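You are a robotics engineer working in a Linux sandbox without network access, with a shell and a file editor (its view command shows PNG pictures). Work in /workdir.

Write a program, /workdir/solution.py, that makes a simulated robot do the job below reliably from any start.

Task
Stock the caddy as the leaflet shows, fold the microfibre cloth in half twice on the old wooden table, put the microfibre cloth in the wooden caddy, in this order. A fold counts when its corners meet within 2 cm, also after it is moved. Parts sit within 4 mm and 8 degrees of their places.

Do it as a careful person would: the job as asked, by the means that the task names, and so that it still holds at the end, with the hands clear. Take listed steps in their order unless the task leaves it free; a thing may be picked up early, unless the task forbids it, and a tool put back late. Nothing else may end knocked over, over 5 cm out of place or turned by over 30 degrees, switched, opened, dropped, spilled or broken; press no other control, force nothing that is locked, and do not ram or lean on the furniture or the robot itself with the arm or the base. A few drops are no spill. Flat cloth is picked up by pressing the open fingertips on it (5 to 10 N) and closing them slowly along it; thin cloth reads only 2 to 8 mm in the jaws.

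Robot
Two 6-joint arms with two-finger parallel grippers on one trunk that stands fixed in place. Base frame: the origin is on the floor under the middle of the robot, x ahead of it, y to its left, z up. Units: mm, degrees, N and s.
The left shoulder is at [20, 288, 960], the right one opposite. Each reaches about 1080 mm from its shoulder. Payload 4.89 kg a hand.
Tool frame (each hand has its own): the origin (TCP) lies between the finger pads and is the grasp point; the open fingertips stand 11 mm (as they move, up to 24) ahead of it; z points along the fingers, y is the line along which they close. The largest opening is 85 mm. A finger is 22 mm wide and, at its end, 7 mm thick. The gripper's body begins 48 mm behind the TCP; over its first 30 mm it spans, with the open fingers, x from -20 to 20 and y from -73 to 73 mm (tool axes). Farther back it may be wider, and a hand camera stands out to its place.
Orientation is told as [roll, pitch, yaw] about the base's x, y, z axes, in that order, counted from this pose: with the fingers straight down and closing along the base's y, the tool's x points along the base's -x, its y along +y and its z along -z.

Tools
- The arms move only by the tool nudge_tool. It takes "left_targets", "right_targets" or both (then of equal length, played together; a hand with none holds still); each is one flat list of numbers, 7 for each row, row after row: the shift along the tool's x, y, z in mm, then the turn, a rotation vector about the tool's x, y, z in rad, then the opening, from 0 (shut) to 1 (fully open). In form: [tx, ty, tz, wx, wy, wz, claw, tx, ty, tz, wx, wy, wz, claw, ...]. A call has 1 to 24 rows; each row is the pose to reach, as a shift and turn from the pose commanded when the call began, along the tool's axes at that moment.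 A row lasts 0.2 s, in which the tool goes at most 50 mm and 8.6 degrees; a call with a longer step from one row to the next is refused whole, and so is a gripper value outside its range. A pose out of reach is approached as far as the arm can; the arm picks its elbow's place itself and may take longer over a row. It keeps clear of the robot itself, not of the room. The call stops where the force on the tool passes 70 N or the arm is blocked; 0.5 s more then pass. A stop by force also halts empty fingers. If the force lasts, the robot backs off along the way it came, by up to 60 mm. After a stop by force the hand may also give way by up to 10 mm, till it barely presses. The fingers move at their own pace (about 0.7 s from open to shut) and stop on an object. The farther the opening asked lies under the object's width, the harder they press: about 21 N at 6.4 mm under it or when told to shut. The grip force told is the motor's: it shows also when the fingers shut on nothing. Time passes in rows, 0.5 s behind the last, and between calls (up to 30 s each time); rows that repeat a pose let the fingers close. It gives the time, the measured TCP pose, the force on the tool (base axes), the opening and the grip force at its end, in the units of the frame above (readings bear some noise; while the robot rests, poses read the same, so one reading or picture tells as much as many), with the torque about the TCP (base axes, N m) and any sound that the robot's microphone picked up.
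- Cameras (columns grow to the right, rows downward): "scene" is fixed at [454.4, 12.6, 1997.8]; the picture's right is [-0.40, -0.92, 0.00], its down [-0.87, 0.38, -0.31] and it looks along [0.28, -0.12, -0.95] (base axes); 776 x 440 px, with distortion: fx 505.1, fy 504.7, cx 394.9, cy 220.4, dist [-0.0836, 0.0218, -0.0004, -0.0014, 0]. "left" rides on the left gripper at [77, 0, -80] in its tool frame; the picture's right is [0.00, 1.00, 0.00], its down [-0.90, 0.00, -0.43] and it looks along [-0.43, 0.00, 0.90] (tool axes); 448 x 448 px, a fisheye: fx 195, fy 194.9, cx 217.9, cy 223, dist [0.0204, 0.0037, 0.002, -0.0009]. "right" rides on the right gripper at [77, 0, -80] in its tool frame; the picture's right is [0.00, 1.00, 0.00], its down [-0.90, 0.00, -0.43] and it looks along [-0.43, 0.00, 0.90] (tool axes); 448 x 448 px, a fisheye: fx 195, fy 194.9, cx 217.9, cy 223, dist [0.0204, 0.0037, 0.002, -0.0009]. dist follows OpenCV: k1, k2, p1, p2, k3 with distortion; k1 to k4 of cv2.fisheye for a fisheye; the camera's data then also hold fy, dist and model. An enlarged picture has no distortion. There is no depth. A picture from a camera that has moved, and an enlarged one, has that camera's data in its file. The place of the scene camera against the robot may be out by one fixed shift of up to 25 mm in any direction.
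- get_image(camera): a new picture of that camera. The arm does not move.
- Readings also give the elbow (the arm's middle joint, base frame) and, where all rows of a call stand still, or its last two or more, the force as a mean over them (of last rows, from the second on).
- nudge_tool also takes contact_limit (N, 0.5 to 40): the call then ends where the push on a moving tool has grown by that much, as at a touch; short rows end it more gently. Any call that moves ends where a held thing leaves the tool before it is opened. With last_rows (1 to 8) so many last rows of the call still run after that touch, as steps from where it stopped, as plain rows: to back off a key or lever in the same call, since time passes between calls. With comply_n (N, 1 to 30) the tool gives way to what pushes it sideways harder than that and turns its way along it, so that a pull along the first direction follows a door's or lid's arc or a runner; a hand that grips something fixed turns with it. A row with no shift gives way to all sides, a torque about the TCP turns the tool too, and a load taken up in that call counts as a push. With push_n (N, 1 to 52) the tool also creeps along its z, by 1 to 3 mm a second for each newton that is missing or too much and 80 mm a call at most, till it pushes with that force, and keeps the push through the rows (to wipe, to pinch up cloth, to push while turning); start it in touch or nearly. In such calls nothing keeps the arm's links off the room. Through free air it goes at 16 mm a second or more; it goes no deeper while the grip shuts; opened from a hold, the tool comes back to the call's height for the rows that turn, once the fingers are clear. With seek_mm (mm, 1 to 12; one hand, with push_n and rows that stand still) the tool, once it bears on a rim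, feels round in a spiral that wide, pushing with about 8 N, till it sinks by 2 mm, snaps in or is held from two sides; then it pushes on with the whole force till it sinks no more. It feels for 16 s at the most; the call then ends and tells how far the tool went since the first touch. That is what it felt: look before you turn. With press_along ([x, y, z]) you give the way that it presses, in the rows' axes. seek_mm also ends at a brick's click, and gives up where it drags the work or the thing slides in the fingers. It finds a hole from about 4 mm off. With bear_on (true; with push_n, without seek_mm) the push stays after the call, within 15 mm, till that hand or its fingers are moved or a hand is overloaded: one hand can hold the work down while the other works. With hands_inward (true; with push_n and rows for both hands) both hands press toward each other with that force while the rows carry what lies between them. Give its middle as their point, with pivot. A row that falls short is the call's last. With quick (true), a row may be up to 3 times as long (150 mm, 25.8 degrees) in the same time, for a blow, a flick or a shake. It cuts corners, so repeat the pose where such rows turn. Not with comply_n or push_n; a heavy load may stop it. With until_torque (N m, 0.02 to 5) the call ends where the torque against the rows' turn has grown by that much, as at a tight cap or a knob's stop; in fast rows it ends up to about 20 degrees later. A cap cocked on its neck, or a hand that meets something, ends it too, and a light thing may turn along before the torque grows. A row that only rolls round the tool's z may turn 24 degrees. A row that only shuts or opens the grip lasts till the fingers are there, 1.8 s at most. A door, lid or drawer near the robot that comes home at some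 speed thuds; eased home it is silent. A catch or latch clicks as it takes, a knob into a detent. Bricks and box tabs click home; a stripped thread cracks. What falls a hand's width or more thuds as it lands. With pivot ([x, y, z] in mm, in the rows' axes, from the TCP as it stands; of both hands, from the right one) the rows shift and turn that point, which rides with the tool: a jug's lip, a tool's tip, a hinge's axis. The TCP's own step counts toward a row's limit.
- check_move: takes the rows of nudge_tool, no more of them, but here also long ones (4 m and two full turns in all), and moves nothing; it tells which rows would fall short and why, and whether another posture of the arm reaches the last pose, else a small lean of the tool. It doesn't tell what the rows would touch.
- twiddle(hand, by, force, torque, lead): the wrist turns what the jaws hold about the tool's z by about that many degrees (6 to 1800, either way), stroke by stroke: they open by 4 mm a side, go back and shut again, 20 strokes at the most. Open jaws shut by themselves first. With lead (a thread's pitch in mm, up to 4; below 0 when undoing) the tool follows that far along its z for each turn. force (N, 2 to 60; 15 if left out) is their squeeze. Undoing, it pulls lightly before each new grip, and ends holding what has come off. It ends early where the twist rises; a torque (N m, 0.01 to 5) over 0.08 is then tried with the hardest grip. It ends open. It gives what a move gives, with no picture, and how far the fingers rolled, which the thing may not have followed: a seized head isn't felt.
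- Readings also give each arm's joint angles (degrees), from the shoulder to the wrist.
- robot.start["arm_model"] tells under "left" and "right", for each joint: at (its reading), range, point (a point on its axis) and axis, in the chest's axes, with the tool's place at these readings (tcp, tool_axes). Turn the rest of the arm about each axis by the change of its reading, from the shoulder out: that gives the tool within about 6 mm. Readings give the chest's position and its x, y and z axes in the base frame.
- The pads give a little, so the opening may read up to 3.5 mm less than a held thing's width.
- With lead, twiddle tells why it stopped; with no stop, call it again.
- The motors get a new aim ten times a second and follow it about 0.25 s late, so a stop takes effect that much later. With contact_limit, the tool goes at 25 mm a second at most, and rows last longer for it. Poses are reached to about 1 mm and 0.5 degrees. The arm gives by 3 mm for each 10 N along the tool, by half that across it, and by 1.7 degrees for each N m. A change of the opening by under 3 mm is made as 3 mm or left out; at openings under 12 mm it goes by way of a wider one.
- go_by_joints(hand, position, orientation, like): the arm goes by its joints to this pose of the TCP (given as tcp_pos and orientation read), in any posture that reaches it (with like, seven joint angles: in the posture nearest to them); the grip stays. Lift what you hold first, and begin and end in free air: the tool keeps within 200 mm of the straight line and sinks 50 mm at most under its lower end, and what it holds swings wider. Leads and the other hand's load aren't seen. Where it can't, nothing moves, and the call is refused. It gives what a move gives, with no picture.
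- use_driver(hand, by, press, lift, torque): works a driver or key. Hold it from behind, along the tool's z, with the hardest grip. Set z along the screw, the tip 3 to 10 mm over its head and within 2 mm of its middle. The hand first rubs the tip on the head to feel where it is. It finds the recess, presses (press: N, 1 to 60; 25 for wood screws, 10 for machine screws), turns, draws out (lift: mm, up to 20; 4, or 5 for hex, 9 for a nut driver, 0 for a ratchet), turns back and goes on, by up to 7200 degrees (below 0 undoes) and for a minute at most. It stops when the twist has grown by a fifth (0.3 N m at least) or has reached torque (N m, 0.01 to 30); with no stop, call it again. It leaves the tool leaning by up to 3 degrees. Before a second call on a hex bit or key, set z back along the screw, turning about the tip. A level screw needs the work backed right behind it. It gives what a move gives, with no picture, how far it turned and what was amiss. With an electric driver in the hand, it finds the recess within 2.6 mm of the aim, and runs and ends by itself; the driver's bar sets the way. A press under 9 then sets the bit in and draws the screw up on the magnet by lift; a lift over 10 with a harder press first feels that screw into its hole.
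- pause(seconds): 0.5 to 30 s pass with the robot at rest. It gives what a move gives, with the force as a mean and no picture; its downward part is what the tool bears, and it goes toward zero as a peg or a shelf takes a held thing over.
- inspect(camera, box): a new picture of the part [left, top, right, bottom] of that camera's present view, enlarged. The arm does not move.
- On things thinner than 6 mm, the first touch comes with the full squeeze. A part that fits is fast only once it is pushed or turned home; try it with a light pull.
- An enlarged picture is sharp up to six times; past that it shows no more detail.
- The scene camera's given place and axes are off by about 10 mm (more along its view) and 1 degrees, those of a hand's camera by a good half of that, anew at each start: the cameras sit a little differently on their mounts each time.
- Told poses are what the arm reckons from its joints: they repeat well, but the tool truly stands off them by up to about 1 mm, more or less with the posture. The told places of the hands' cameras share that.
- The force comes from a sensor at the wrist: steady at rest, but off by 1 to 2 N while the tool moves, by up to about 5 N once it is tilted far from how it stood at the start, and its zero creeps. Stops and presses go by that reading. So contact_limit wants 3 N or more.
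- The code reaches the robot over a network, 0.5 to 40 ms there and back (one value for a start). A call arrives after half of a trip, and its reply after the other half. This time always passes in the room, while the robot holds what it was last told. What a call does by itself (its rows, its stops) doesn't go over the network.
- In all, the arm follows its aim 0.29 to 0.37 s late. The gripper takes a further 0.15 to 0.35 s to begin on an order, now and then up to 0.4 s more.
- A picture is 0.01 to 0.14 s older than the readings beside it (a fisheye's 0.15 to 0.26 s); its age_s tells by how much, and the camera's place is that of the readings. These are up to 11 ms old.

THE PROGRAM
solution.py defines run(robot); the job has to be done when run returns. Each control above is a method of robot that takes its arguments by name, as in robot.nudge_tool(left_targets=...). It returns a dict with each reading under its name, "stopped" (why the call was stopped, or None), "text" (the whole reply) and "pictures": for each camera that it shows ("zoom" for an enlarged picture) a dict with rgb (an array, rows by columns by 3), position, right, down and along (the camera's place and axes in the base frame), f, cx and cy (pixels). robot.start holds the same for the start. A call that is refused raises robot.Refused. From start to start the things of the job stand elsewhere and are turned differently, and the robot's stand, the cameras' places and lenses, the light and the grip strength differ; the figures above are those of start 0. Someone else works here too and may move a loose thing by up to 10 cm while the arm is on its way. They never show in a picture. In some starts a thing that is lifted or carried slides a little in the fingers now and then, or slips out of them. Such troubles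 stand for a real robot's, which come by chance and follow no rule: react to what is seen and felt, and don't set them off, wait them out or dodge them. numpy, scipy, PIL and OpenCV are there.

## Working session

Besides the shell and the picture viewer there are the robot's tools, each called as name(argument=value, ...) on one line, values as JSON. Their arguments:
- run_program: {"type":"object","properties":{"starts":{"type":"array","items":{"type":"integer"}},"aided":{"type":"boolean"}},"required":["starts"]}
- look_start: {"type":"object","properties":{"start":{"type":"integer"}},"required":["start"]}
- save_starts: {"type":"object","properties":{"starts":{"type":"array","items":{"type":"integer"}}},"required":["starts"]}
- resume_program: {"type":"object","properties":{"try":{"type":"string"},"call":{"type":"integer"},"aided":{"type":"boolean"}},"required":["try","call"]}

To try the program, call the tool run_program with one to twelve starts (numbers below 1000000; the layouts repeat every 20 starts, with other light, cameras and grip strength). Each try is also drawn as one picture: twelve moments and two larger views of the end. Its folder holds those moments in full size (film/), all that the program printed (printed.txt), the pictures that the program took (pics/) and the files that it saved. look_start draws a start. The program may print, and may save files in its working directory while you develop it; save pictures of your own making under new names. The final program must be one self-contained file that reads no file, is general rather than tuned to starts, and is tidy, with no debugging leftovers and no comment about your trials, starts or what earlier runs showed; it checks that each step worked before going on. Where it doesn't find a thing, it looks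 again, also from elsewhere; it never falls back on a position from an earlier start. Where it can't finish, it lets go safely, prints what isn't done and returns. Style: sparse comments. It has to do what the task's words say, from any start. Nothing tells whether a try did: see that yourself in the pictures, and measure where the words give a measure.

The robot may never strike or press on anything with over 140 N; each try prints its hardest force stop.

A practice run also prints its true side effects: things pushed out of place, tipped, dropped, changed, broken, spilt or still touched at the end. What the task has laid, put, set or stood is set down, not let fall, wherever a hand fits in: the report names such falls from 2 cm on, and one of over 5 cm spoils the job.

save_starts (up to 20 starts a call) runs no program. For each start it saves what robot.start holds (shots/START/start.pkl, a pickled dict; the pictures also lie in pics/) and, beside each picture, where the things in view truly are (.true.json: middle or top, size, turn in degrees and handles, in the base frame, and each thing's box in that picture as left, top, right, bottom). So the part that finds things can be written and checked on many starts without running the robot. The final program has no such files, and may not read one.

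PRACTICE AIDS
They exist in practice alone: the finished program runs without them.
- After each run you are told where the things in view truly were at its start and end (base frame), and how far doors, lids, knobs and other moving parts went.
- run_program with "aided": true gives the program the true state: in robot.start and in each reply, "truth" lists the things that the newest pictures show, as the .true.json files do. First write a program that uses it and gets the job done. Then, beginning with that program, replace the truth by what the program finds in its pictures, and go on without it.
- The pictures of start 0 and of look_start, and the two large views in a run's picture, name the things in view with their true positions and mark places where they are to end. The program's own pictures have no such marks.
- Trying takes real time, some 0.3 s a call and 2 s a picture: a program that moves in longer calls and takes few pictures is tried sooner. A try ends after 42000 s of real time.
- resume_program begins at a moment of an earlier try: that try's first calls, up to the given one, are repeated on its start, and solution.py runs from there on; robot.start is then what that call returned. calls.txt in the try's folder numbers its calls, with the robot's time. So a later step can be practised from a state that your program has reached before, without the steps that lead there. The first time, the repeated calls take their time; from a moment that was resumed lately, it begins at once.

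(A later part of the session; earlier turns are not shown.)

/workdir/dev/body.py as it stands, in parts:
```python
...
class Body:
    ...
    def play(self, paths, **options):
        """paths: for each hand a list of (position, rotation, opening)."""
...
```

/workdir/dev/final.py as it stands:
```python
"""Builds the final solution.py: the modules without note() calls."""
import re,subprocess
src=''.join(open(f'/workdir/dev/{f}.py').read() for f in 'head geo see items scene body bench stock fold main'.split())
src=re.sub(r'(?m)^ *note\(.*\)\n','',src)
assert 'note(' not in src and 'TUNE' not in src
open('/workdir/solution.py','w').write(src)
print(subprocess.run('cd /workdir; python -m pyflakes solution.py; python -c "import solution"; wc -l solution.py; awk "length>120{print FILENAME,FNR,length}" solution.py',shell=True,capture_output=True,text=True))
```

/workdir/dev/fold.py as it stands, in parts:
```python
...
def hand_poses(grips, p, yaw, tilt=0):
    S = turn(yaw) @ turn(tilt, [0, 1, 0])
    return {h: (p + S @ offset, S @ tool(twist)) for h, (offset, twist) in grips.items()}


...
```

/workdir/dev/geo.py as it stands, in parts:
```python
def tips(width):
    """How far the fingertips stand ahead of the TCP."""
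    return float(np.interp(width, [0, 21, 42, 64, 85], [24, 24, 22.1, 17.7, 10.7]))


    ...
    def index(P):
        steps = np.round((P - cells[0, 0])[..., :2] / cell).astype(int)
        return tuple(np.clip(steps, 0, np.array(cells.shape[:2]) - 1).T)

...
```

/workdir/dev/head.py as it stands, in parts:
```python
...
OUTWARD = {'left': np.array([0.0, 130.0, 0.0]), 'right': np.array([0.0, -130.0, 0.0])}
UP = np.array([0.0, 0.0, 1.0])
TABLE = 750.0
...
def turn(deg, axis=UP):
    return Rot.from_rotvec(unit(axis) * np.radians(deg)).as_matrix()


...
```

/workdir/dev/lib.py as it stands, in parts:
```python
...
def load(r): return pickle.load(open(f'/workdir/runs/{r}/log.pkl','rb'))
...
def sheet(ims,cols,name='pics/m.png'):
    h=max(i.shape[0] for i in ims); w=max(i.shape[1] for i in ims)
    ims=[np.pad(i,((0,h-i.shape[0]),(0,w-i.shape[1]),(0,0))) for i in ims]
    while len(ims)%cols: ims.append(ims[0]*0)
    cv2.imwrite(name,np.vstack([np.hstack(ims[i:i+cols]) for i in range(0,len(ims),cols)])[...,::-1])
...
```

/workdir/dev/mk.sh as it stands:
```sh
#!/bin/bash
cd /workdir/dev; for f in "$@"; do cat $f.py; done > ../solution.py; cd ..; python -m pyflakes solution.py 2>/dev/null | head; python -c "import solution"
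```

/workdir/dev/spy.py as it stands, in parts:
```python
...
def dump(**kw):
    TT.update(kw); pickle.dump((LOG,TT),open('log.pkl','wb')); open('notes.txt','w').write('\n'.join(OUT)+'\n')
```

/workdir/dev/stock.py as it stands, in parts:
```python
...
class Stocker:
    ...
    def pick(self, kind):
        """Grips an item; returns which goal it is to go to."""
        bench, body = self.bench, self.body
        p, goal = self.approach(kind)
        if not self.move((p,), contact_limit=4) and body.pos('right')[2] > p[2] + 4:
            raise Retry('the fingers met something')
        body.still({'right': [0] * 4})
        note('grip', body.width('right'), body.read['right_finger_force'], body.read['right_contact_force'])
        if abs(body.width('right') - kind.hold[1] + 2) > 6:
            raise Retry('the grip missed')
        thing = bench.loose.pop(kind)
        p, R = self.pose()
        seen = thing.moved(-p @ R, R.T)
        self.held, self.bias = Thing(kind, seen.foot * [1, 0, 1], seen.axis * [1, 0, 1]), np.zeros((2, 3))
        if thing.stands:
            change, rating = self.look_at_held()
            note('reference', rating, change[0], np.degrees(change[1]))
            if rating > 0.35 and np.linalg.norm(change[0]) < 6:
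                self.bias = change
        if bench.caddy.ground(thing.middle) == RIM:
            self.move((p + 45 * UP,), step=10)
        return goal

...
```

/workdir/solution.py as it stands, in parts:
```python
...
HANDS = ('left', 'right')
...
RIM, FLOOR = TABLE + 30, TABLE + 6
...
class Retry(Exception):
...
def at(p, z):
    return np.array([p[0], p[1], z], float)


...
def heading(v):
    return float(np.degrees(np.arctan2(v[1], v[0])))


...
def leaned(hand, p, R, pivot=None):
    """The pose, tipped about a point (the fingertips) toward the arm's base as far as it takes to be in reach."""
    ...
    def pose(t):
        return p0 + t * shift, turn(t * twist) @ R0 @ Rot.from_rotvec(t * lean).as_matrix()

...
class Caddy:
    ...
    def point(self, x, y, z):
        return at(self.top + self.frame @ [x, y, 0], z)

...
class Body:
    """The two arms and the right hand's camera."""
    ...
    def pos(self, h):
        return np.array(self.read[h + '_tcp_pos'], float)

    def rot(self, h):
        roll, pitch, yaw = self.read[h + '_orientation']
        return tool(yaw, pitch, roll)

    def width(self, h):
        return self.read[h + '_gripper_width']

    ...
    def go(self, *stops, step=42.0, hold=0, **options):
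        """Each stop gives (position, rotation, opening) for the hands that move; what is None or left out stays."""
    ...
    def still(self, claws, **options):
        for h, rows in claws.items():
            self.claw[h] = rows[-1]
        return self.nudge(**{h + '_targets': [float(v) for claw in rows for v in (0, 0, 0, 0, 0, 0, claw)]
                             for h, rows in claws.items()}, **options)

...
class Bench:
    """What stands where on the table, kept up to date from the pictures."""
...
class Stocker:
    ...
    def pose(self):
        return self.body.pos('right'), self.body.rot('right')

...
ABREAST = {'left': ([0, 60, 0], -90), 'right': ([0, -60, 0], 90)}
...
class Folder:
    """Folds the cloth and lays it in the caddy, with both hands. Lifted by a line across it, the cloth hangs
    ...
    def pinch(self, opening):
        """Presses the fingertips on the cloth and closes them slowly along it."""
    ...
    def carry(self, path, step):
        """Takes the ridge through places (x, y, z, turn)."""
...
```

```bash
cd /workdir && cat > dev/e16.py <<'E'
# resumed at the picture before the stow pinch
def own(body):
    for cam in ('right','left','scene'):
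        t=[t for t in body.robot.r.get_image(camera=cam)['truth'] if 'cloth' in t['name']]
        if t: return np.array(t[0]['own_corners'])[[2,3,0,1]]
def rel(c): return ' '.join('%d,%d,%d'%tuple(q) for q in (c-c[3])[:3])
def side(body,tag,box=(150,175,300,325)):
    TAG[0]=tag; body.robot.inspect(camera='right',box=[float(v) for v in box]); TAG[0]=''
def trace(body,tag,pic=True):
    if pic: side(body,tag)
    c=own(body); line=f"{tag:8s} L4 {c[3]} | {rel(c)} | w {[round(body.width(h),1) for h in HANDS]} z {[round(body.pos(h)[2],1).item() for h in HANDS]}"
    say(line); print(line)
def setup(robot):
    r=robot.pause(seconds=0.5); im=robot.get_image(camera='right')
    robot=Spy(robot); robot.start=dict(r,pictures=im['pictures']); robot.last=r
    T={(t['name'],'top' in t):t for cam in ('scene','left','right') for t in robot.r.get_image(camera=cam)['truth']}
    bench=Bench(Body(robot)); c=T['wooden caddy',False]
    bench.caddy=Caddy([*c['centre'][:2],c['yaw']+90,RIM]); bench.edge=T['old wooden table',True]['top'][0]-401
    f=Folder(bench); f.grips=ABREAST; f.caddy_stays=lambda caddy:True
    body=bench.body; body.claw={h:.6 for h in HANDS}
    return f,body,(body.pos('left')+body.pos('right'))/2,heading(body.pos('left')-body.pos('right'))-90
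def traced_stow(f,p,yaw,pics=True):
    body=f.body; caddy=f.bench.caddy
    f.carry([(p[0]-60,p[1],945,yaw),(p[0]-110,p[1]-20,975,yaw)],20); trace(body,'lifted',pics)
    x=min((f.bench.edge-24-caddy.top[0])/caddy.frame[0,0],-205)
    for leg,step in (([(x,975)],25),([(x,870),(x+50,830)],18),([(-114,822)],18),([(-54,802),(-12,798)],12)):
        f.carry([(*caddy.point(s,0,z),caddy.pose[2]+1.5) for s,z in leg],step); trace(body,'at %d'%leg[-1][0],pics)
    body.still({h:[max(claw,body.claw[h]) for claw in (0.1,0.2,0.3,0.4,0.4,0.4)] for h in HANDS}); trace(body,'opened',pics)
    body.go({h:leaned(h,at(body.pos(h),920),body.rot(h)) for h in HANDS},step=25); trace(body,'end',False)
def run(robot):
    try:
        f,body,p,yaw=setup(robot); trace(body,'pre')
        p,yaw=variant(f,body,p,yaw); trace(body,'post')
        traced_stow(f,p,yaw)
    except Exception: print(traceback.format_exc()[-600:])
    dump()
E
cat > dev/var.py <<'E'
def variant(f,body,p,yaw):
    f.pinch(.6); return p,yaw
E
dev/mk.sh head geo see items scene body bench stock fold spy e16 var
```

```text
(no output)
```

resume_program(try="029_start326", call=168, aided=true)

```text
start 326: the program ran to its end; ended at 392 s after 8 calls; force stops 0; side effects: none; picture: runs/030_start326/film.png
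truly, at the start (base frame, mm): wooden caddy middle [722.0, -184.0, 765.0], turned -87.0 degrees; orange screw jar middle [534.0, -348.0, 780.0], turned 60.0 degrees; green grease tub middle [743.0, -342.0, 776.0], turned -72.0 degrees; blue cleaner can middle [561.0, -428.0, 806.0], turned -101.0 degrees; yellow oil bottle middle [938.0, -328.0, 801.0], turned 58.0 degrees; small black torch middle [796.0, -415.0, 809.0], turned -5.0 degrees; red round brush middle [677.0, -394.0, 803.0], turned -95.0 degrees; microfibre cloth middle [721.0, 116.0, 753.0], its own corners [[570.0, 298.0, 754.0], [543.0, -24.0, 753.0], [863.0, -59.0, 754.0], [892.0, 264.0, 753.0]], 100% lying open; old wooden table top [890.0, 150.0, 750.0], turned -90.0 degrees; wooden caddy top [668.0, -186.0, 756.0], turned -87.0 degrees; tumbler middle [800.0, 500.0, 796.0], turned -90.0 degrees
truly, at the end (base frame, mm): wooden caddy middle [722.0, -184.0, 765.0], turned -87.0 degrees; orange screw jar middle [844.0, -237.0, 786.0], turned 59.0 degrees; green grease tub middle [841.0, -121.0, 782.0], turned -72.0 degrees; blue cleaner can middle [798.0, -181.0, 812.0], turned -101.0 degrees; yellow oil bottle middle [794.0, -257.0, 807.0], turned 12.0 degrees; small black torch middle [859.0, -177.0, 815.0], turned -5.0 degrees; red round brush middle [787.0, -106.0, 809.0], turned -170.0 degrees; microfibre cloth middle [603.0, 189.0, 762.0], its own corners [[518.0, 111.0, 762.0], [526.0, 111.0, 771.0], [529.0, 109.0, 753.0], [524.0, 113.0, 757.0]], 27% lying open; old wooden table top [890.0, 150.0, 750.0], turned -90.0 degrees; wooden caddy top [668.0, -186.0, 756.0], turned -87.0 degrees; vice jaw middle [490.0, 630.0, 820.0], slid to 0.0 (shut 0.0, open 80.0); vice screw bar middle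 [415.0, 630.0, 796.0], turned to 0.0 degrees (shut 0.0, open 200.0); tumbler middle [800.0, 500.0, 796.0], turned -90.0 degrees
truly, parts that move: vice jaw slides from 0 (shut) to 80 (open) mm: 0 at the start, 0 to 0 on the way, 0 at the end; vice screw bar turns from 0 (shut) to 200 (open) degrees: 0 at the start, 0 to 0 on the way, 0 at the end
pre      L4 [526. 111. 771.] | 3,-2,-18 -2,2,-14 -8,0,-9 | w [85.2, 84.9] z [1080.1, 1087.7]
Traceback (most recent call last):
  File "solution.py", line 1612, in run
    p,yaw=variant(f,body,p,yaw); trace(body,'post')
          ~~~~~~~^^^^^^^^^^^^^^
  File "solution.py", line 1617, in variant
    f.pinch(.6); return p,yaw
    ~~~~~~~^^^^
  File "solution.py", line 1442, in pinch
    self.check_hold()
    ~~~~~~~~~~~~~~~^^
  File "solution.py", line 1446, in check_hold
    raise Retry('the fingers do not hold the cloth')
<run_path>.Retry: the fingers do not hold the cloth
```

```bash
cd /workdir && cat > dev/t_orig.py <<'E'
import os,glob,json; os.environ['PARTS']='head geo'
exec(open('/workdir/dev/lib.py').read())
for r in ('029_start325','029_start326','029_start347','026_start303','026_start307'):
    F=sorted(glob.glob(f'/workdir/runs/{r}/pics/*_right.json'))
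    def cam(f):
        j=json.load(open(f)); return np.array(j['position']),np.array([j[k] for k in('right','down','along')]).T
    j=json.load(open('/workdir/start0/pics/000_right.json'))
    for f in F[-7:-5]+F[-6:-5]:
        p,A=cam(f); Rl=np.array([[0,1,0],[-.9,0,-.43],[-.43,0,.9]]).T; U,_,Vt=np.linalg.svd(Rl); R=A@(U@Vt).T; q=p-R@[77,0,-80]
        print(r,f[-14:],q,Rot.from_matrix(R@np.diag([-1,1,-1])).as_euler('xyz',degrees=True))
    print(open(f'/workdir/runs/{r}/calls.txt').read().count('\n'),[l.split()[0] for l in open(f'/workdir/runs/{r}/calls.txt') if 'get_image' in l][-7:])
E
python dev/t_orig.py; cat start0/pics/000_right.json; cat runs/029_start326/pics/000_right.json
```

```text
029_start325 200_right.json [ 626.67  178.16 1086.46] [ 1.18 -1.35 -0.13]
029_start325 205_right.json [622.58 125.94 790.66] [11.73  0.38 92.08]
029_start325 205_right.json [622.58 125.94 790.66] [11.73  0.38 92.08]
191 ['167', '172', '177', '180', '182', '185', '191']
029_start326 199_right.json [ 664.55  166.71 1087.81] [ 2.89 -2.98 -0.09]
029_start326 204_right.json [664.49 122.   790.2 ] [11.91  0.09 90.6 ]
029_start326 204_right.json [664.49 122.   790.2 ] [11.91  0.09 90.6 ]
193 ['168', '173', '179', '182', '184', '187', '193']
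029_start347 203_right.json [ 698.52  152.84 1090.27] [ 5.6  -6.01 -0.04]
029_start347 208_right.json [717.91 123.2  790.82] [11.99  0.01 90.27]
029_start347 208_right.json [717.91 123.2  790.82] [11.99  0.01 90.27]
194 ['170', '175', '180', '183', '185', '188', '194']
026_start303 199_right.json [ 628.32  179.31 1086.52] [ 1.26 -1.39 -0.18]
026_start303 205_right.json [625.04 123.7  789.96] [12.09 -0.14 91.27]
026_start303 205_right.json [625.04 123.7  789.96] [12.09 -0.14 91.27]
192 ['168', '173', '178', '181', '183', '186', '192']
026_start307 209_right.json [ 700.21  151.78 1089.59] [ 5.54 -6.16 -0.16]
026_start307 214_right.json [721.06 121.3  790.55] [11.93 -0.09 90.08]
026_start307 214_right.json [721.06 121.3  790.55] [11.93 -0.09 90.08]
199 ['175', '180', '185', '188', '190', '193', '199']
{"position": [507.9, -435.7, 1078.7], "right": [0.0022, 1.0, 0.0009], "down": [0.9038, -0.0024, 0.4281], "along": [0.4281, -0.0001, -0.9038], "f": 195.0, "cx": 217.9, "cy": 223.0, "fy": 194.9, "dist": [0.0204, 0.0037, 0.002, -0.0009], "model": "fisheye", "age_s": 0.217}{"position": [424.1, -359.9, 1098.5], "right": [0.0001, 1.0, -0.0011], "down": [0.9032, 0.0004, 0.4293], "along": [0.4293, -0.0009, -0.9032], "f": 195.0, "cx": 217.9, "cy": 223.0, "fy": 194.9, "dist": [0.0204, 0.0037, 0.002, -0.0009], "model": "fisheye", "age_s": 0.237}
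```

```bash
cd /workdir && python - <<'E'
s=open('dev/e16.py').read()
s=s.replace("""    body=bench.body; body.claw={h:.6 for h in HANDS}
    return f,body,(body.pos('left')+body.pos('right'))/2,heading(body.pos('left')-body.pos('right'))-90
""","""    body=bench.body
    _,q,yaw=min(ORIG,key=lambda o:np.linalg.norm(body.pos('right')-o[0]))
    p=at(q,790)+turn(yaw)@[0,60,0]; back=turn(yaw)@turn(12,[0,1,0])@UP
    return f,body,at(p-tips(51)*back+turn(yaw)@[22,0,0],TABLE),yaw
ORIG=[([626.67,178.16,1086.46],[622.58,125.94],2.08),([664.55,166.71,1087.81],[664.49,122.],.6),([698.52,152.84,1090.27],[717.91,123.2],.27),
      ([628.32,179.31,1086.52],[625.04,123.7],1.27),([700.21,151.78,1089.59],[721.06,121.3],.08)]
def approach(f,poses,op):
    body=f.body
    for h in ('right','left'):
        q,R=poses[h]; body.go({h:(*leaned(h,at(q,980)+OUTWARD[h],R),op)})
    body.go({h:leaned(h,at(q,900),R) for h,(q,R) in poses.items()},{h:(q+30*UP,R) for h,(q,R) in poses.items()})
    body.go(poses,hold=1,contact_limit=15); trace(body,'placed')
""").replace("; trace(body,'pre')","")
open('dev/e16.py','w').write(s)
E
cat > dev/var.py <<'E'
def variant(f,body,spine,yaw):
    p=at(spine+turn(yaw)@[-22,0,0],TABLE+20)+tips(51)*(turn(yaw)@turn(12,[0,1,0])@UP)
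    approach(f,hand_poses(ABREAST,p,yaw,12),.6)
    f.pinch(.6); return p,yaw
E
dev/mk.sh head geo see items scene body bench stock fold spy e16 var
```

```text
(no output)
```

resume_program(try="029_start326", call=168, aided=true)

```text
start 326: the program ran to its end; ended at 425 s after 38 calls; force stops 0; side effects: none; picture: runs/031_start326/film.png
truly, at the start (base frame, mm): wooden caddy middle [722.0, -184.0, 765.0], turned -87.0 degrees; orange screw jar middle [534.0, -348.0, 780.0], turned 60.0 degrees; green grease tub middle [743.0, -342.0, 776.0], turned -72.0 degrees; blue cleaner can middle [561.0, -428.0, 806.0], turned -101.0 degrees; yellow oil bottle middle [938.0, -328.0, 801.0], turned 58.0 degrees; small black torch middle [796.0, -415.0, 809.0], turned -5.0 degrees; red round brush middle [677.0, -394.0, 803.0], turned -95.0 degrees; microfibre cloth middle [721.0, 116.0, 753.0], its own corners [[570.0, 298.0, 754.0], [543.0, -24.0, 753.0], [863.0, -59.0, 754.0], [892.0, 264.0, 753.0]], 100% lying open; old wooden table top [890.0, 150.0, 750.0], turned -90.0 degrees; wooden caddy top [668.0, -186.0, 756.0], turned -87.0 degrees; tumbler middle [800.0, 500.0, 796.0], turned -90.0 degrees
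truly, at the end (base frame, mm): wooden caddy middle [722.0, -184.0, 765.0], turned -87.0 degrees; orange screw jar middle [844.0, -237.0, 786.0], turned 59.0 degrees; green grease tub middle [841.0, -121.0, 782.0], turned -72.0 degrees; blue cleaner can middle [798.0, -181.0, 812.0], turned -101.0 degrees; yellow oil bottle middle [794.0, -257.0, 807.0], turned 12.0 degrees; small black torch middle [859.0, -177.0, 815.0], turned -5.0 degrees; red round brush middle [787.0, -106.0, 809.0], turned -170.0 degrees; microfibre cloth middle [668.0, -181.0, 768.0], its own corners [[593.0, -267.0, 769.0], [604.0, -267.0, 777.0], [590.0, -261.0, 759.0], [602.0, -268.0, 764.0]], 26% lying open; wooden caddy top [668.0, -186.0, 756.0], turned -87.0 degrees; leaflet middle [1054.0, -37.0, 883.0], turned -92.0 degrees
truly, parts that move: vice jaw slides from 0 (shut) to 80 (open) mm: 0 at the start, 0 to 0 on the way, 0 at the end; vice screw bar turns from 0 (shut) to 200 (open) degrees: 0 at the start, 0 to 0 on the way, 0 at the end
placed   L4 [526. 111. 771.] | 3,-2,-18 -2,2,-14 -8,0,-9 | w [51.3, 50.7] z [789.2, 790.0]
post     L4 [546. 109. 771.] | -1,-2,-18 -6,2,-13 -11,-1,-9 | w [12.9, 11.7] z [782.9, 782.3]
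lifted   L4 [530.  93. 843.] | 29,10,-30 20,-4,-11 14,1,-16 | w [10.8, 11.1] z [975.0, 975.1]
at -257  L4 [ 448. -270.  844.] | 31,12,-31 24,-1,-11 13,2,-16 | w [10.8, 11.1] z [974.0, 975.5]
at -207  L4 [ 457. -271.  717.] | 28,9,-32 16,-2,-12 10,1,-15 | w [10.8, 11.1] z [830.4, 830.2]
at -114  L4 [ 512. -268.  770.] | -8,6,-17 6,-3,-11 -4,-1,-9 | w [10.8, 11.1] z [822.0, 822.3]
at -12   L4 [ 604. -264.  777.] | -10,4,-18 3,-4,-13 -7,-3,-8 | w [10.8, 11.1] z [798.4, 798.9]
opened   L4 [ 600. -265.  777.] | -10,4,-18 2,-3,-13 -7,-2,-8 | w [33.9, 33.9] z [799.7, 799.4]
end      L4 [ 604. -267.  777.] | -14,6,-18 -2,-1,-13 -11,0,-8 | w [34.5, 33.9] z [917.1, 919.3]
```

```bash
cd /workdir && cat > dev/t_side.py <<'E'
import os,glob; os.environ['PARTS']='head geo see'
exec(open('/workdir/dev/lib.py').read())
ims=[]; tags=sys.argv[1].split(',')
for r in sys.argv[2:]:
    L,T=load(r); I=[e for e in L if e['tag'].split(' ')[0] in tags][:len(tags)]
    for e in I:
        im=np.ascontiguousarray(e['pic']['rgb'])
        im=cv2.resize(im,(400,400),interpolation=cv2.INTER_AREA)
        im=(255*(im/255.)**0.6).astype('u1')
        cv2.putText(im,r[:3]+'/'+r[-3:]+' '+e['tag'],(5,18),0,.6,(255,255,0),2); ims.append(im)
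sheet(ims,len(tags))
E
python dev/t_side.py placed,post,lifted 031_start326
```

```text
(no output)
```

View /workdir/pics/m.png

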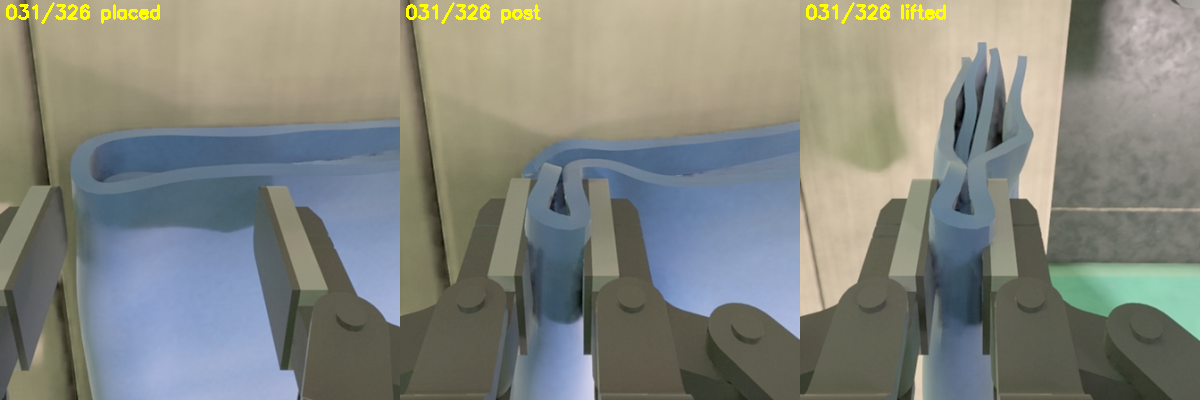

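```bash
cd /workdir && python - <<'E'
s=open('dev/e16.py').read()
a=s.index('def approach'); b=s.index('def traced_stow')
s=s[:a]+'''def approach(f,poses,op):
    body=f.body
    body.go({h:(*leaned(h,at(q,980)+OUTWARD[h]*.6,R),op) for h,(q,R) in poses.items()},
            {h:leaned(h,at(q,880),R) for h,(q,R) in poses.items()},{h:(q+30*UP,R) for h,(q,R) in poses.items()},step=48)
    body.go(poses,hold=1,contact_limit=15); trace(body,'placed',False)
'''+s[b:]
s=s.replace("        traced_stow(f,p,yaw)\n","        f.carry([(p[0]-60,p[1],945,yaw)],20); trace(body,'lifted')\n")
s=s.replace("""z {[round(body.pos(h)[2],1).item() for h in HANDS]}\"""","""z {[round(body.pos(h)[2],1).item() for h in HANDS]} tips {[tipz(body,h) for h in HANDS]} F {[round(body.read[h+'_contact_force'][2],1) for h in HANDS]}\"""")
s=s.replace("def trace(","""def tipz(body,h):
    w,R=body.width(h),body.rot(h); z=(body.pos(h)+tips(w)*R[:,2])[2]-TABLE; d=abs(R[2,1])*w/2
    return '%.1f/%.1f'%(z+d,z-d)
def trace(""")
open('dev/e16.py','w').write(s)
E
cat > dev/var.py <<'E'
def variant(f,body,spine,yaw):
    p=at(spine+turn(yaw)@[-22,0,0],TABLE+20)+tips(51)*(turn(yaw)@turn(12,[0,1,0])@UP)
    approach(f,hand_poses(ABREAST,p,yaw,12),.6); f.grips=ABREAST
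    body.still({h:[.6]*3 for h in HANDS},push_n=7); trace(body,'press3',False)
    body.still({h:[.6]*6 for h in HANDS},push_n=7); trace(body,'press9')
    body.still({h:list(np.linspace(.6,.35,6)) for h in HANDS},push_n=7); trace(body,'half')
    body.still({h:list(np.linspace(.3,0,6))+[0]*5 for h in HANDS},push_n=7)
    return p,yaw
E
dev/mk.sh head geo see items scene body bench stock fold spy e16 var
```

```text
(no output)
```

resume_program(try="029_start326", call=168, aided=true)

```text
start 326: the program ran to its end; ended at 402 s after 22 calls; force stops 0; side effects: rag is still touched; picture: runs/032_start326/film.png
truly, at the start (base frame, mm): wooden caddy middle [722.0, -184.0, 765.0], turned -87.0 degrees; orange screw jar middle [534.0, -348.0, 780.0], turned 60.0 degrees; green grease tub middle [743.0, -342.0, 776.0], turned -72.0 degrees; blue cleaner can middle [561.0, -428.0, 806.0], turned -101.0 degrees; yellow oil bottle middle [938.0, -328.0, 801.0], turned 58.0 degrees; small black torch middle [796.0, -415.0, 809.0], turned -5.0 degrees; red round brush middle [677.0, -394.0, 803.0], turned -95.0 degrees; microfibre cloth middle [721.0, 116.0, 753.0], its own corners [[570.0, 298.0, 754.0], [543.0, -24.0, 753.0], [863.0, -59.0, 754.0], [892.0, 264.0, 753.0]], 100% lying open; old wooden table top [890.0, 150.0, 750.0], turned -90.0 degrees; wooden caddy top [668.0, -186.0, 756.0], turned -87.0 degrees; tumbler middle [800.0, 500.0, 796.0], turned -90.0 degrees
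truly, at the end (base frame, mm): wooden caddy middle [722.0, -184.0, 765.0], turned -87.0 degrees; orange screw jar middle [844.0, -237.0, 786.0], turned 59.0 degrees; green grease tub middle [841.0, -121.0, 782.0], turned -72.0 degrees; blue cleaner can middle [798.0, -181.0, 812.0], turned -101.0 degrees; yellow oil bottle middle [794.0, -257.0, 807.0], turned 12.0 degrees; small black torch middle [859.0, -177.0, 815.0], turned -5.0 degrees; red round brush middle [787.0, -106.0, 809.0], turned -170.0 degrees; microfibre cloth middle [603.0, 190.0, 874.0], its own corners [[597.0, 113.0, 794.0], [583.0, 112.0, 809.0], [625.0, 123.0, 779.0], [612.0, 111.0, 799.0]], 9% lying open; old wooden table top [890.0, 150.0, 750.0], turned -90.0 degrees; wooden caddy top [668.0, -186.0, 756.0], turned -87.0 degrees; tumbler middle [800.0, 500.0, 796.0], turned -90.0 degrees; vice jaw middle [490.0, 630.0, 820.0], slid to 0.0 (shut 0.0, open 80.0)
truly, parts that move: vice jaw slides from 0 (shut) to 80 (open) mm: 0 at the start, 0 to 0 on the way, 0 at the end; vice screw bar turns from 0 (shut) to 200 (open) degrees: 0 at the start, 0 to 0 on the way, 0 at the end
placed   L4 [526. 111. 771.] | 3,-2,-18 -2,2,-14 -8,0,-9 | w [51.3, 50.7] z [790.4, 790.3] tips ['25.8/15.3', '25.6/15.2'] F [1.1, 0.5]
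press3   L4 [526. 111. 771.] | 3,-2,-18 -2,2,-14 -9,0,-9 | w [51.3, 50.7] z [786.1, 782.6] tips ['21.5/11.0', '17.9/7.5'] F [1.1, 0.4]
press9   L4 [526. 111. 771.] | 3,-2,-18 -2,2,-14 -9,0,-9 | w [51.3, 51.6] z [779.6, 776.5] tips ['15.0/4.5', '12.0/1.5'] F [1.5, 7.2]
half     L4 [535. 114. 771.] | 0,-2,-18 -5,2,-13 -10,-1,-9 | w [28.5, 29.1] z [780.2, 779.5] tips ['10.3/4.5', '9.8/3.7'] F [9.7, 9.1]
post     L4 [545. 111. 771.] | 0,-2,-18 -5,2,-13 -10,-1,-9 | w [12.0, 11.7] z [783.8, 782.6] tips ['11.6/9.1', '10.3/7.9'] F [6.7, 7.7]
lifted   L4 [582. 112. 810.] | 42,11,-31 29,-1,-12 14,1,-16 | w [11.1, 11.1] z [941.7, 941.7] tips ['167.7/167.7', '167.7/167.7'] F [-0.5, -0.2]
```

```bash
cd /workdir && python dev/t_side.py press9,half,post,lifted 032_start326
```

```text
(no output)
```

View /workdir/pics/m.png

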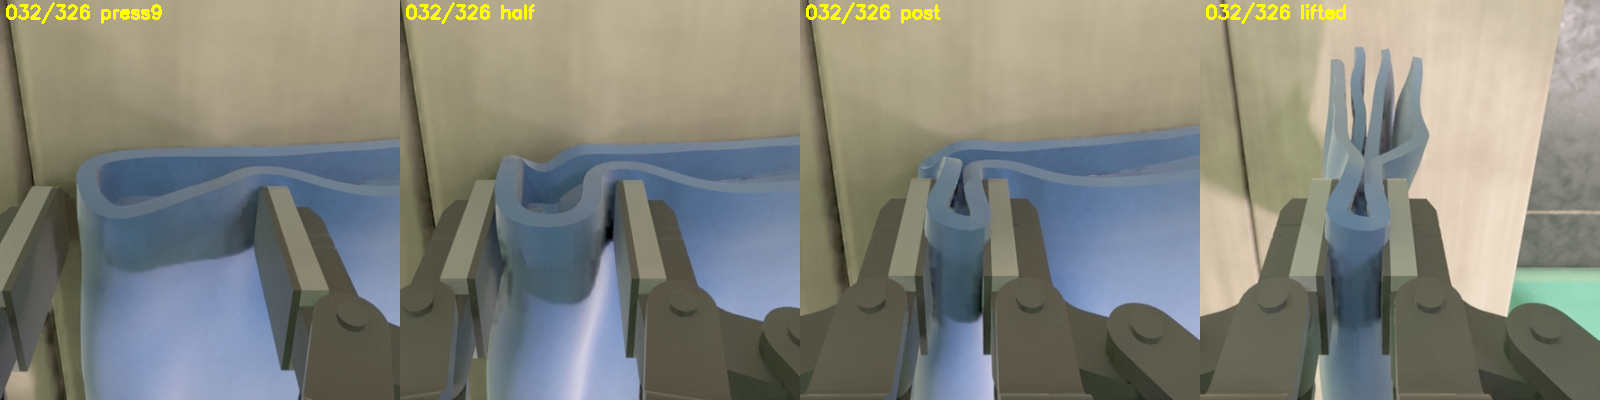

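```bash
cd /workdir && cat > dev/var0.py <<'E'
def variant(f,body,spine,yaw):
    V=dict(op=.6,t0=12,t1=12,gap=3,push=7,press=8,rows=12,anchor=0,lat=(60,-60),sink=0); V.update(PICK); print(V)
    op,w0=V['op'],85*V['op']; grips={'left':([0,V['lat'][0],0],-90),'right':([0,V['lat'][1],0],90)}
    S=turn(yaw)@turn(V['t0'],[0,1,0])
    far=at(spine+turn(yaw)@[V['gap'],0,0],max(TABLE+6,TABLE+23-w0*np.sin(np.radians(V['t0']))))
    p=far-S[:,0]*w0/2+tips(w0)*S[:,2]
    approach(f,hand_poses(grips,p,yaw,V['t0']),op); f.grips=grips
    body.still({h:[op]*V['press'] for h in HANDS},push_n=V['push']); trace(body,'pressed',False)
    paths={}
    for h in HANDS:
        p0,R0=body.pos(h),body.rot(h); mid=p0+tips(w0)*R0[:,2]; path=[]
        for c in list(np.linspace(op,0,V['rows']))+[0]*5:
            w=max(85*c,12); t=(w0-w)/(w0-12); dt=t*(V['t1']-V['t0']); R=turn(dt,S[:,1])@R0
            m=mid-V['anchor']*at(S[:,0],0)*(w0-w)/2-V['sink']*t*UP
            path.append((m-tips(w0)*R[:,2],R,c))
        paths[h]=path
    st=body.play(paths,**({'push_n':V['push']} if not V.get('stiff') else {}))
    for _ in range(3):
        if st: print('stop',st[:50]); st=body.still({h:list(np.arange(min(map(body.width,HANDS))/85,0,-op/11))+[0]*5 for h in HANDS},push_n=V['push'])
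    return p,yaw
E
cat > dev/v.sh <<'E'
#!/bin/bash
cd /workdir; echo "PICK=dict($1)" > dev/var.py; dev/mk.sh head geo see items scene body bench stock fold spy e16 var0 var
E
chmod +x dev/v.sh; dev/v.sh "push=16"
```

```text
(no output)
```

resume_program(try="029_start326", call=168, aided=true)

```text
start 326: the program ran to its end; ended at 401 s after 16 calls; force stops 0; side effects: rag is still touched; picture: runs/033_start326/film.png
truly, at the start (base frame, mm): wooden caddy middle [722.0, -184.0, 765.0], turned -87.0 degrees; orange screw jar middle [534.0, -348.0, 780.0], turned 60.0 degrees; green grease tub middle [743.0, -342.0, 776.0], turned -72.0 degrees; blue cleaner can middle [561.0, -428.0, 806.0], turned -101.0 degrees; yellow oil bottle middle [938.0, -328.0, 801.0], turned 58.0 degrees; small black torch middle [796.0, -415.0, 809.0], turned -5.0 degrees; red round brush middle [677.0, -394.0, 803.0], turned -95.0 degrees; microfibre cloth middle [721.0, 116.0, 753.0], its own corners [[570.0, 298.0, 754.0], [543.0, -24.0, 753.0], [863.0, -59.0, 754.0], [892.0, 264.0, 753.0]], 100% lying open; old wooden table top [890.0, 150.0, 750.0], turned -90.0 degrees; wooden caddy top [668.0, -186.0, 756.0], turned -87.0 degrees; tumbler middle [800.0, 500.0, 796.0], turned -90.0 degrees
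truly, at the end (base frame, mm): wooden caddy middle [722.0, -184.0, 765.0], turned -87.0 degrees; orange screw jar middle [844.0, -237.0, 786.0], turned 59.0 degrees; green grease tub middle [841.0, -121.0, 782.0], turned -72.0 degrees; blue cleaner can middle [798.0, -181.0, 812.0], turned -101.0 degrees; yellow oil bottle middle [794.0, -257.0, 807.0], turned 12.0 degrees; small black torch middle [859.0, -177.0, 815.0], turned -5.0 degrees; red round brush middle [787.0, -106.0, 809.0], turned -170.0 degrees; microfibre cloth middle [602.0, 189.0, 870.0], its own corners [[597.0, 114.0, 787.0], [584.0, 113.0, 802.0], [626.0, 109.0, 791.0], [614.0, 112.0, 791.0]], 9% lying open; old wooden table top [890.0, 150.0, 750.0], turned -90.0 degrees; wooden caddy top [668.0, -186.0, 756.0], turned -87.0 degrees; tumbler middle [800.0, 500.0, 796.0], turned -90.0 degrees; vice jaw middle [490.0, 630.0, 820.0], slid to 0.0 (shut 0.0, open 80.0)
truly, parts that move: vice jaw slides from 0 (shut) to 80 (open) mm: 0 at the start, 0 to 0 on the way, 0 at the end; vice screw bar turns from 0 (shut) to 200 (open) degrees: 0 at the start, 0 to 0 on the way, 0 at the end
{'op': 0.6, 't0': 12, 't1': 12, 'gap': 3, 'push': 16, 'press': 8, 'rows': 12, 'anchor': 0, 'lat': (60, -60), 'sink': 0}
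placed   L4 [526. 111. 771.] | 3,-2,-18 -2,2,-14 -8,0,-9 | w [51.3, 50.7] z [788.1, 787.8] tips ['23.5/13.0', '23.0/12.8'] F [1.1, 0.7]
pressed  L4 [527. 111. 771.] | 2,-2,-18 -3,2,-14 -9,0,-9 | w [53.1, 52.5] z [775.9, 776.1] tips ['11.6/1.2', '11.4/1.5'] F [13.8, 14.8]
post     L4 [544. 111. 771.] | -1,-2,-18 -6,2,-13 -11,0,-9 | w [14.7, 14.1] z [781.4, 780.7] tips ['9.5/6.4', '8.8/5.7'] F [16.7, 17.2]
lifted   L4 [583. 113. 803.] | 41,-4,-12 29,-1,-12 13,1,-16 | w [12.0, 12.9] z [936.8, 935.7] tips ['162.8/162.8', '161.7/161.7'] F [-0.3, -0.5]
```

```bash
cd /workdir && dev/v.sh "op=.8,t0=9,t1=12"
```

```text
(no output)
```

resume_program(try="029_start326", call=168, aided=true)

```text
start 326: the program ran to its end; ended at 398 s after 16 calls; force stops 0; side effects: rag is still touched; picture: runs/034_start326/film.png
truly, at the start (base frame, mm): wooden caddy middle [722.0, -184.0, 765.0], turned -87.0 degrees; orange screw jar middle [534.0, -348.0, 780.0], turned 60.0 degrees; green grease tub middle [743.0, -342.0, 776.0], turned -72.0 degrees; blue cleaner can middle [561.0, -428.0, 806.0], turned -101.0 degrees; yellow oil bottle middle [938.0, -328.0, 801.0], turned 58.0 degrees; small black torch middle [796.0, -415.0, 809.0], turned -5.0 degrees; red round brush middle [677.0, -394.0, 803.0], turned -95.0 degrees; microfibre cloth middle [721.0, 116.0, 753.0], its own corners [[570.0, 298.0, 754.0], [543.0, -24.0, 753.0], [863.0, -59.0, 754.0], [892.0, 264.0, 753.0]], 100% lying open; old wooden table top [890.0, 150.0, 750.0], turned -90.0 degrees; wooden caddy top [668.0, -186.0, 756.0], turned -87.0 degrees; tumbler middle [800.0, 500.0, 796.0], turned -90.0 degrees
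truly, at the end (base frame, mm): wooden caddy middle [722.0, -184.0, 765.0], turned -87.0 degrees; orange screw jar middle [844.0, -237.0, 786.0], turned 59.0 degrees; green grease tub middle [841.0, -121.0, 782.0], turned -72.0 degrees; blue cleaner can middle [798.0, -181.0, 812.0], turned -101.0 degrees; yellow oil bottle middle [794.0, -257.0, 807.0], turned 12.0 degrees; small black torch middle [859.0, -177.0, 815.0], turned -5.0 degrees; red round brush middle [787.0, -106.0, 809.0], turned -170.0 degrees; microfibre cloth middle [588.0, 190.0, 889.0], its own corners [[575.0, 114.0, 810.0], [567.0, 112.0, 827.0], [589.0, 113.0, 810.0], [583.0, 114.0, 813.0]], 8% lying open; old wooden table top [890.0, 150.0, 750.0], turned -90.0 degrees; wooden caddy top [668.0, -186.0, 756.0], turned -87.0 degrees; tumbler middle [800.0, 500.0, 796.0], turned -90.0 degrees; vice jaw middle [490.0, 630.0, 820.0], slid to 0.0 (shut 0.0, open 80.0)
truly, parts that move: vice jaw slides from 0 (shut) to 80 (open) mm: 0 at the start, 0 to 0 on the way, 0 at the end; vice screw bar turns from 0 (shut) to 200 (open) degrees: 0 at the start, 0 to 0 on the way, 0 at the end
{'op': 0.8, 't0': 9, 't1': 12, 'gap': 3, 'push': 7, 'press': 8, 'rows': 12, 'anchor': 0, 'lat': (60, -60), 'sink': 0}
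placed   L4 [526. 111. 771.] | 3,-2,-18 -2,2,-14 -8,0,-9 | w [68.4, 68.1] z [783.9, 784.0] tips ['23.0/12.7', '23.1/12.6'] F [0.9, 0.6]
pressed  L4 [527. 111. 771.] | 2,-2,-18 -3,2,-14 -9,0,-9 | w [68.4, 68.4] z [774.5, 773.0] tips ['13.7/3.2', '12.3/1.7'] F [3.2, 5.7]
post     L4 [552. 112. 771.] | 0,-2,-18 -5,2,-13 -10,-1,-9 | w [16.5, 16.8] z [783.3, 782.0] tips ['11.6/8.1', '10.3/6.8'] F [7.2, 7.3]
lifted   L4 [566. 112. 827.] | 22,1,-17 15,2,-14 8,2,-17 | w [15.3, 14.7] z [941.9, 941.3] tips ['167.9/167.9', '167.3/167.3'] F [-1.1, -0.6]
```

```bash
cd /workdir && dev/v.sh "t1=28,sink=1"
```

```text
(no output)
```

resume_program(try="029_start326", call=168, aided=true)

```text
start 326: the program ran to its end; ended at 399 s after 16 calls; force stops 0; side effects: rag is still touched; picture: runs/035_start326/film.png
truly, at the start (base frame, mm): wooden caddy middle [722.0, -184.0, 765.0], turned -87.0 degrees; orange screw jar middle [534.0, -348.0, 780.0], turned 60.0 degrees; green grease tub middle [743.0, -342.0, 776.0], turned -72.0 degrees; blue cleaner can middle [561.0, -428.0, 806.0], turned -101.0 degrees; yellow oil bottle middle [938.0, -328.0, 801.0], turned 58.0 degrees; small black torch middle [796.0, -415.0, 809.0], turned -5.0 degrees; red round brush middle [677.0, -394.0, 803.0], turned -95.0 degrees; microfibre cloth middle [721.0, 116.0, 753.0], its own corners [[570.0, 298.0, 754.0], [543.0, -24.0, 753.0], [863.0, -59.0, 754.0], [892.0, 264.0, 753.0]], 100% lying open; old wooden table top [890.0, 150.0, 750.0], turned -90.0 degrees; wooden caddy top [668.0, -186.0, 756.0], turned -87.0 degrees; tumbler middle [800.0, 500.0, 796.0], turned -90.0 degrees
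truly, at the end (base frame, mm): wooden caddy middle [722.0, -184.0, 765.0], turned -87.0 degrees; orange screw jar middle [844.0, -237.0, 786.0], turned 59.0 degrees; green grease tub middle [841.0, -121.0, 782.0], turned -72.0 degrees; blue cleaner can middle [798.0, -181.0, 812.0], turned -101.0 degrees; yellow oil bottle middle [794.0, -257.0, 807.0], turned 12.0 degrees; small black torch middle [859.0, -177.0, 815.0], turned -5.0 degrees; red round brush middle [787.0, -106.0, 809.0], turned -170.0 degrees; microfibre cloth middle [602.0, 190.0, 876.0], its own corners [[605.0, 115.0, 794.0], [589.0, 113.0, 808.0], [633.0, 119.0, 789.0], [617.0, 115.0, 798.0]], 9% lying open; old wooden table top [890.0, 150.0, 750.0], turned -90.0 degrees; wooden caddy top [668.0, -186.0, 756.0], turned -87.0 degrees; tumbler middle [800.0, 500.0, 796.0], turned -90.0 degrees; vice jaw middle [490.0, 630.0, 820.0], slid to 0.0 (shut 0.0, open 80.0)
truly, parts that move: vice jaw slides from 0 (shut) to 80 (open) mm: 0 at the start, 0 to 0 on the way, 0 at the end; vice screw bar turns from 0 (shut) to 200 (open) degrees: 0 at the start, 0 to 0 on the way, 0 at the end
{'op': 0.6, 't0': 12, 't1': 28, 'gap': 3, 'push': 7, 'press': 8, 'rows': 12, 'anchor': 0, 'lat': (60, -60), 'sink': 1}
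placed   L4 [526. 111. 771.] | 3,-2,-18 -2,2,-14 -8,0,-9 | w [51.3, 50.7] z [787.4, 788.2] tips ['22.8/12.3', '23.7/12.9'] F [1.0, 1.0]
pressed  L4 [526. 111. 771.] | 3,-2,-18 -2,2,-14 -8,0,-9 | w [51.6, 51.3] z [779.1, 776.8] tips ['14.6/4.1', '12.4/1.6'] F [2.0, 6.3]
post     L4 [547. 110. 771.] | -3,-1,-18 -8,3,-13 -12,0,-8 | w [13.5, 11.1] z [778.9, 778.0] tips ['10.8/4.5', '9.4/4.2'] F [9.2, 8.3]
lifted   L4 [589. 113. 808.] | 44,6,-19 29,2,-10 15,2,-14 | w [12.0, 10.8] z [942.5, 941.2] tips ['168.5/168.5', '167.2/167.2'] F [-0.6, -0.7]
```

```bash
cd /workdir && dev/v.sh "lat=(62,-46),press=3"
```

```text
(no output)
```

resume_program(try="029_start326", call=168, aided=true)

```text
start 326: the program ran to its end; ended at 402 s after 17 calls; force stops 0; side effects: rag is still touched; picture: runs/036_start326/film.png
truly, at the start (base frame, mm): wooden caddy middle [722.0, -184.0, 765.0], turned -87.0 degrees; orange screw jar middle [534.0, -348.0, 780.0], turned 60.0 degrees; green grease tub middle [743.0, -342.0, 776.0], turned -72.0 degrees; blue cleaner can middle [561.0, -428.0, 806.0], turned -101.0 degrees; yellow oil bottle middle [938.0, -328.0, 801.0], turned 58.0 degrees; small black torch middle [796.0, -415.0, 809.0], turned -5.0 degrees; red round brush middle [677.0, -394.0, 803.0], turned -95.0 degrees; microfibre cloth middle [721.0, 116.0, 753.0], its own corners [[570.0, 298.0, 754.0], [543.0, -24.0, 753.0], [863.0, -59.0, 754.0], [892.0, 264.0, 753.0]], 100% lying open; old wooden table top [890.0, 150.0, 750.0], turned -90.0 degrees; wooden caddy top [668.0, -186.0, 756.0], turned -87.0 degrees; tumbler middle [800.0, 500.0, 796.0], turned -90.0 degrees
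truly, at the end (base frame, mm): wooden caddy middle [722.0, -184.0, 765.0], turned -87.0 degrees; orange screw jar middle [844.0, -237.0, 786.0], turned 59.0 degrees; green grease tub middle [841.0, -121.0, 782.0], turned -72.0 degrees; blue cleaner can middle [798.0, -181.0, 812.0], turned -101.0 degrees; yellow oil bottle middle [794.0, -257.0, 807.0], turned 12.0 degrees; small black torch middle [859.0, -177.0, 815.0], turned -5.0 degrees; red round brush middle [787.0, -106.0, 809.0], turned -170.0 degrees; microfibre cloth middle [601.0, 188.0, 874.0], its own corners [[589.0, 113.0, 792.0], [577.0, 111.0, 810.0], [624.0, 108.0, 793.0], [614.0, 109.0, 797.0]], 9% lying open; old wooden table top [890.0, 150.0, 750.0], turned -90.0 degrees; wooden caddy top [668.0, -186.0, 756.0], turned -87.0 degrees; tumbler middle [800.0, 500.0, 796.0], turned -90.0 degrees; vice jaw middle [490.0, 630.0, 820.0], slid to 0.0 (shut 0.0, open 80.0)
truly, parts that move: vice jaw slides from 0 (shut) to 80 (open) mm: 0 at the start, 0 to 0 on the way, 0 at the end; vice screw bar turns from 0 (shut) to 200 (open) degrees: 0 at the start, 0 to 0 on the way, 0 at the end
{'op': 0.6, 't0': 12, 't1': 12, 'gap': 3, 'push': 7, 'press': 3, 'rows': 12, 'anchor': 0, 'lat': (62, -46), 'sink': 0}
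placed   L4 [527. 111. 771.] | 2,-2,-18 -3,2,-14 -9,0,-9 | w [51.3, 50.7] z [787.8, 787.7] tips ['23.3/12.7', '23.0/12.6'] F [1.4, 0.7]
pressed  L4 [527. 111. 771.] | 2,-2,-18 -3,2,-14 -9,0,-9 | w [51.3, 50.7] z [783.9, 782.4] tips ['19.4/8.8', '17.7/7.3'] F [1.1, 1.2]
stop stopped in row 4 (left hand): the held thing left 
post     L4 [545. 112. 771.] | -3,-1,-18 -8,3,-13 -13,1,-9 | w [12.0, 13.2] z [783.1, 782.4] tips ['10.9/8.4', '10.4/7.5'] F [7.0, 8.7]
lifted   L4 [576. 112. 810.] | 47,-4,-18 37,-3,-14 12,1,-18 | w [11.1, 12.3] z [941.3, 940.8] tips ['167.3/167.3', '166.8/166.8'] F [-0.4, -0.2]
```

```bash
cd /workdir && python dev/t_side.py post,lifted 033_start326 034_start326 035_start326 036_start326 && python -c "
import cv2,numpy as np
m=cv2.imread('pics/m.png'); cv2.imwrite('pics/m.png',np.hstack([m[:800],m[800:]]))"
```

```text
(no output)
```

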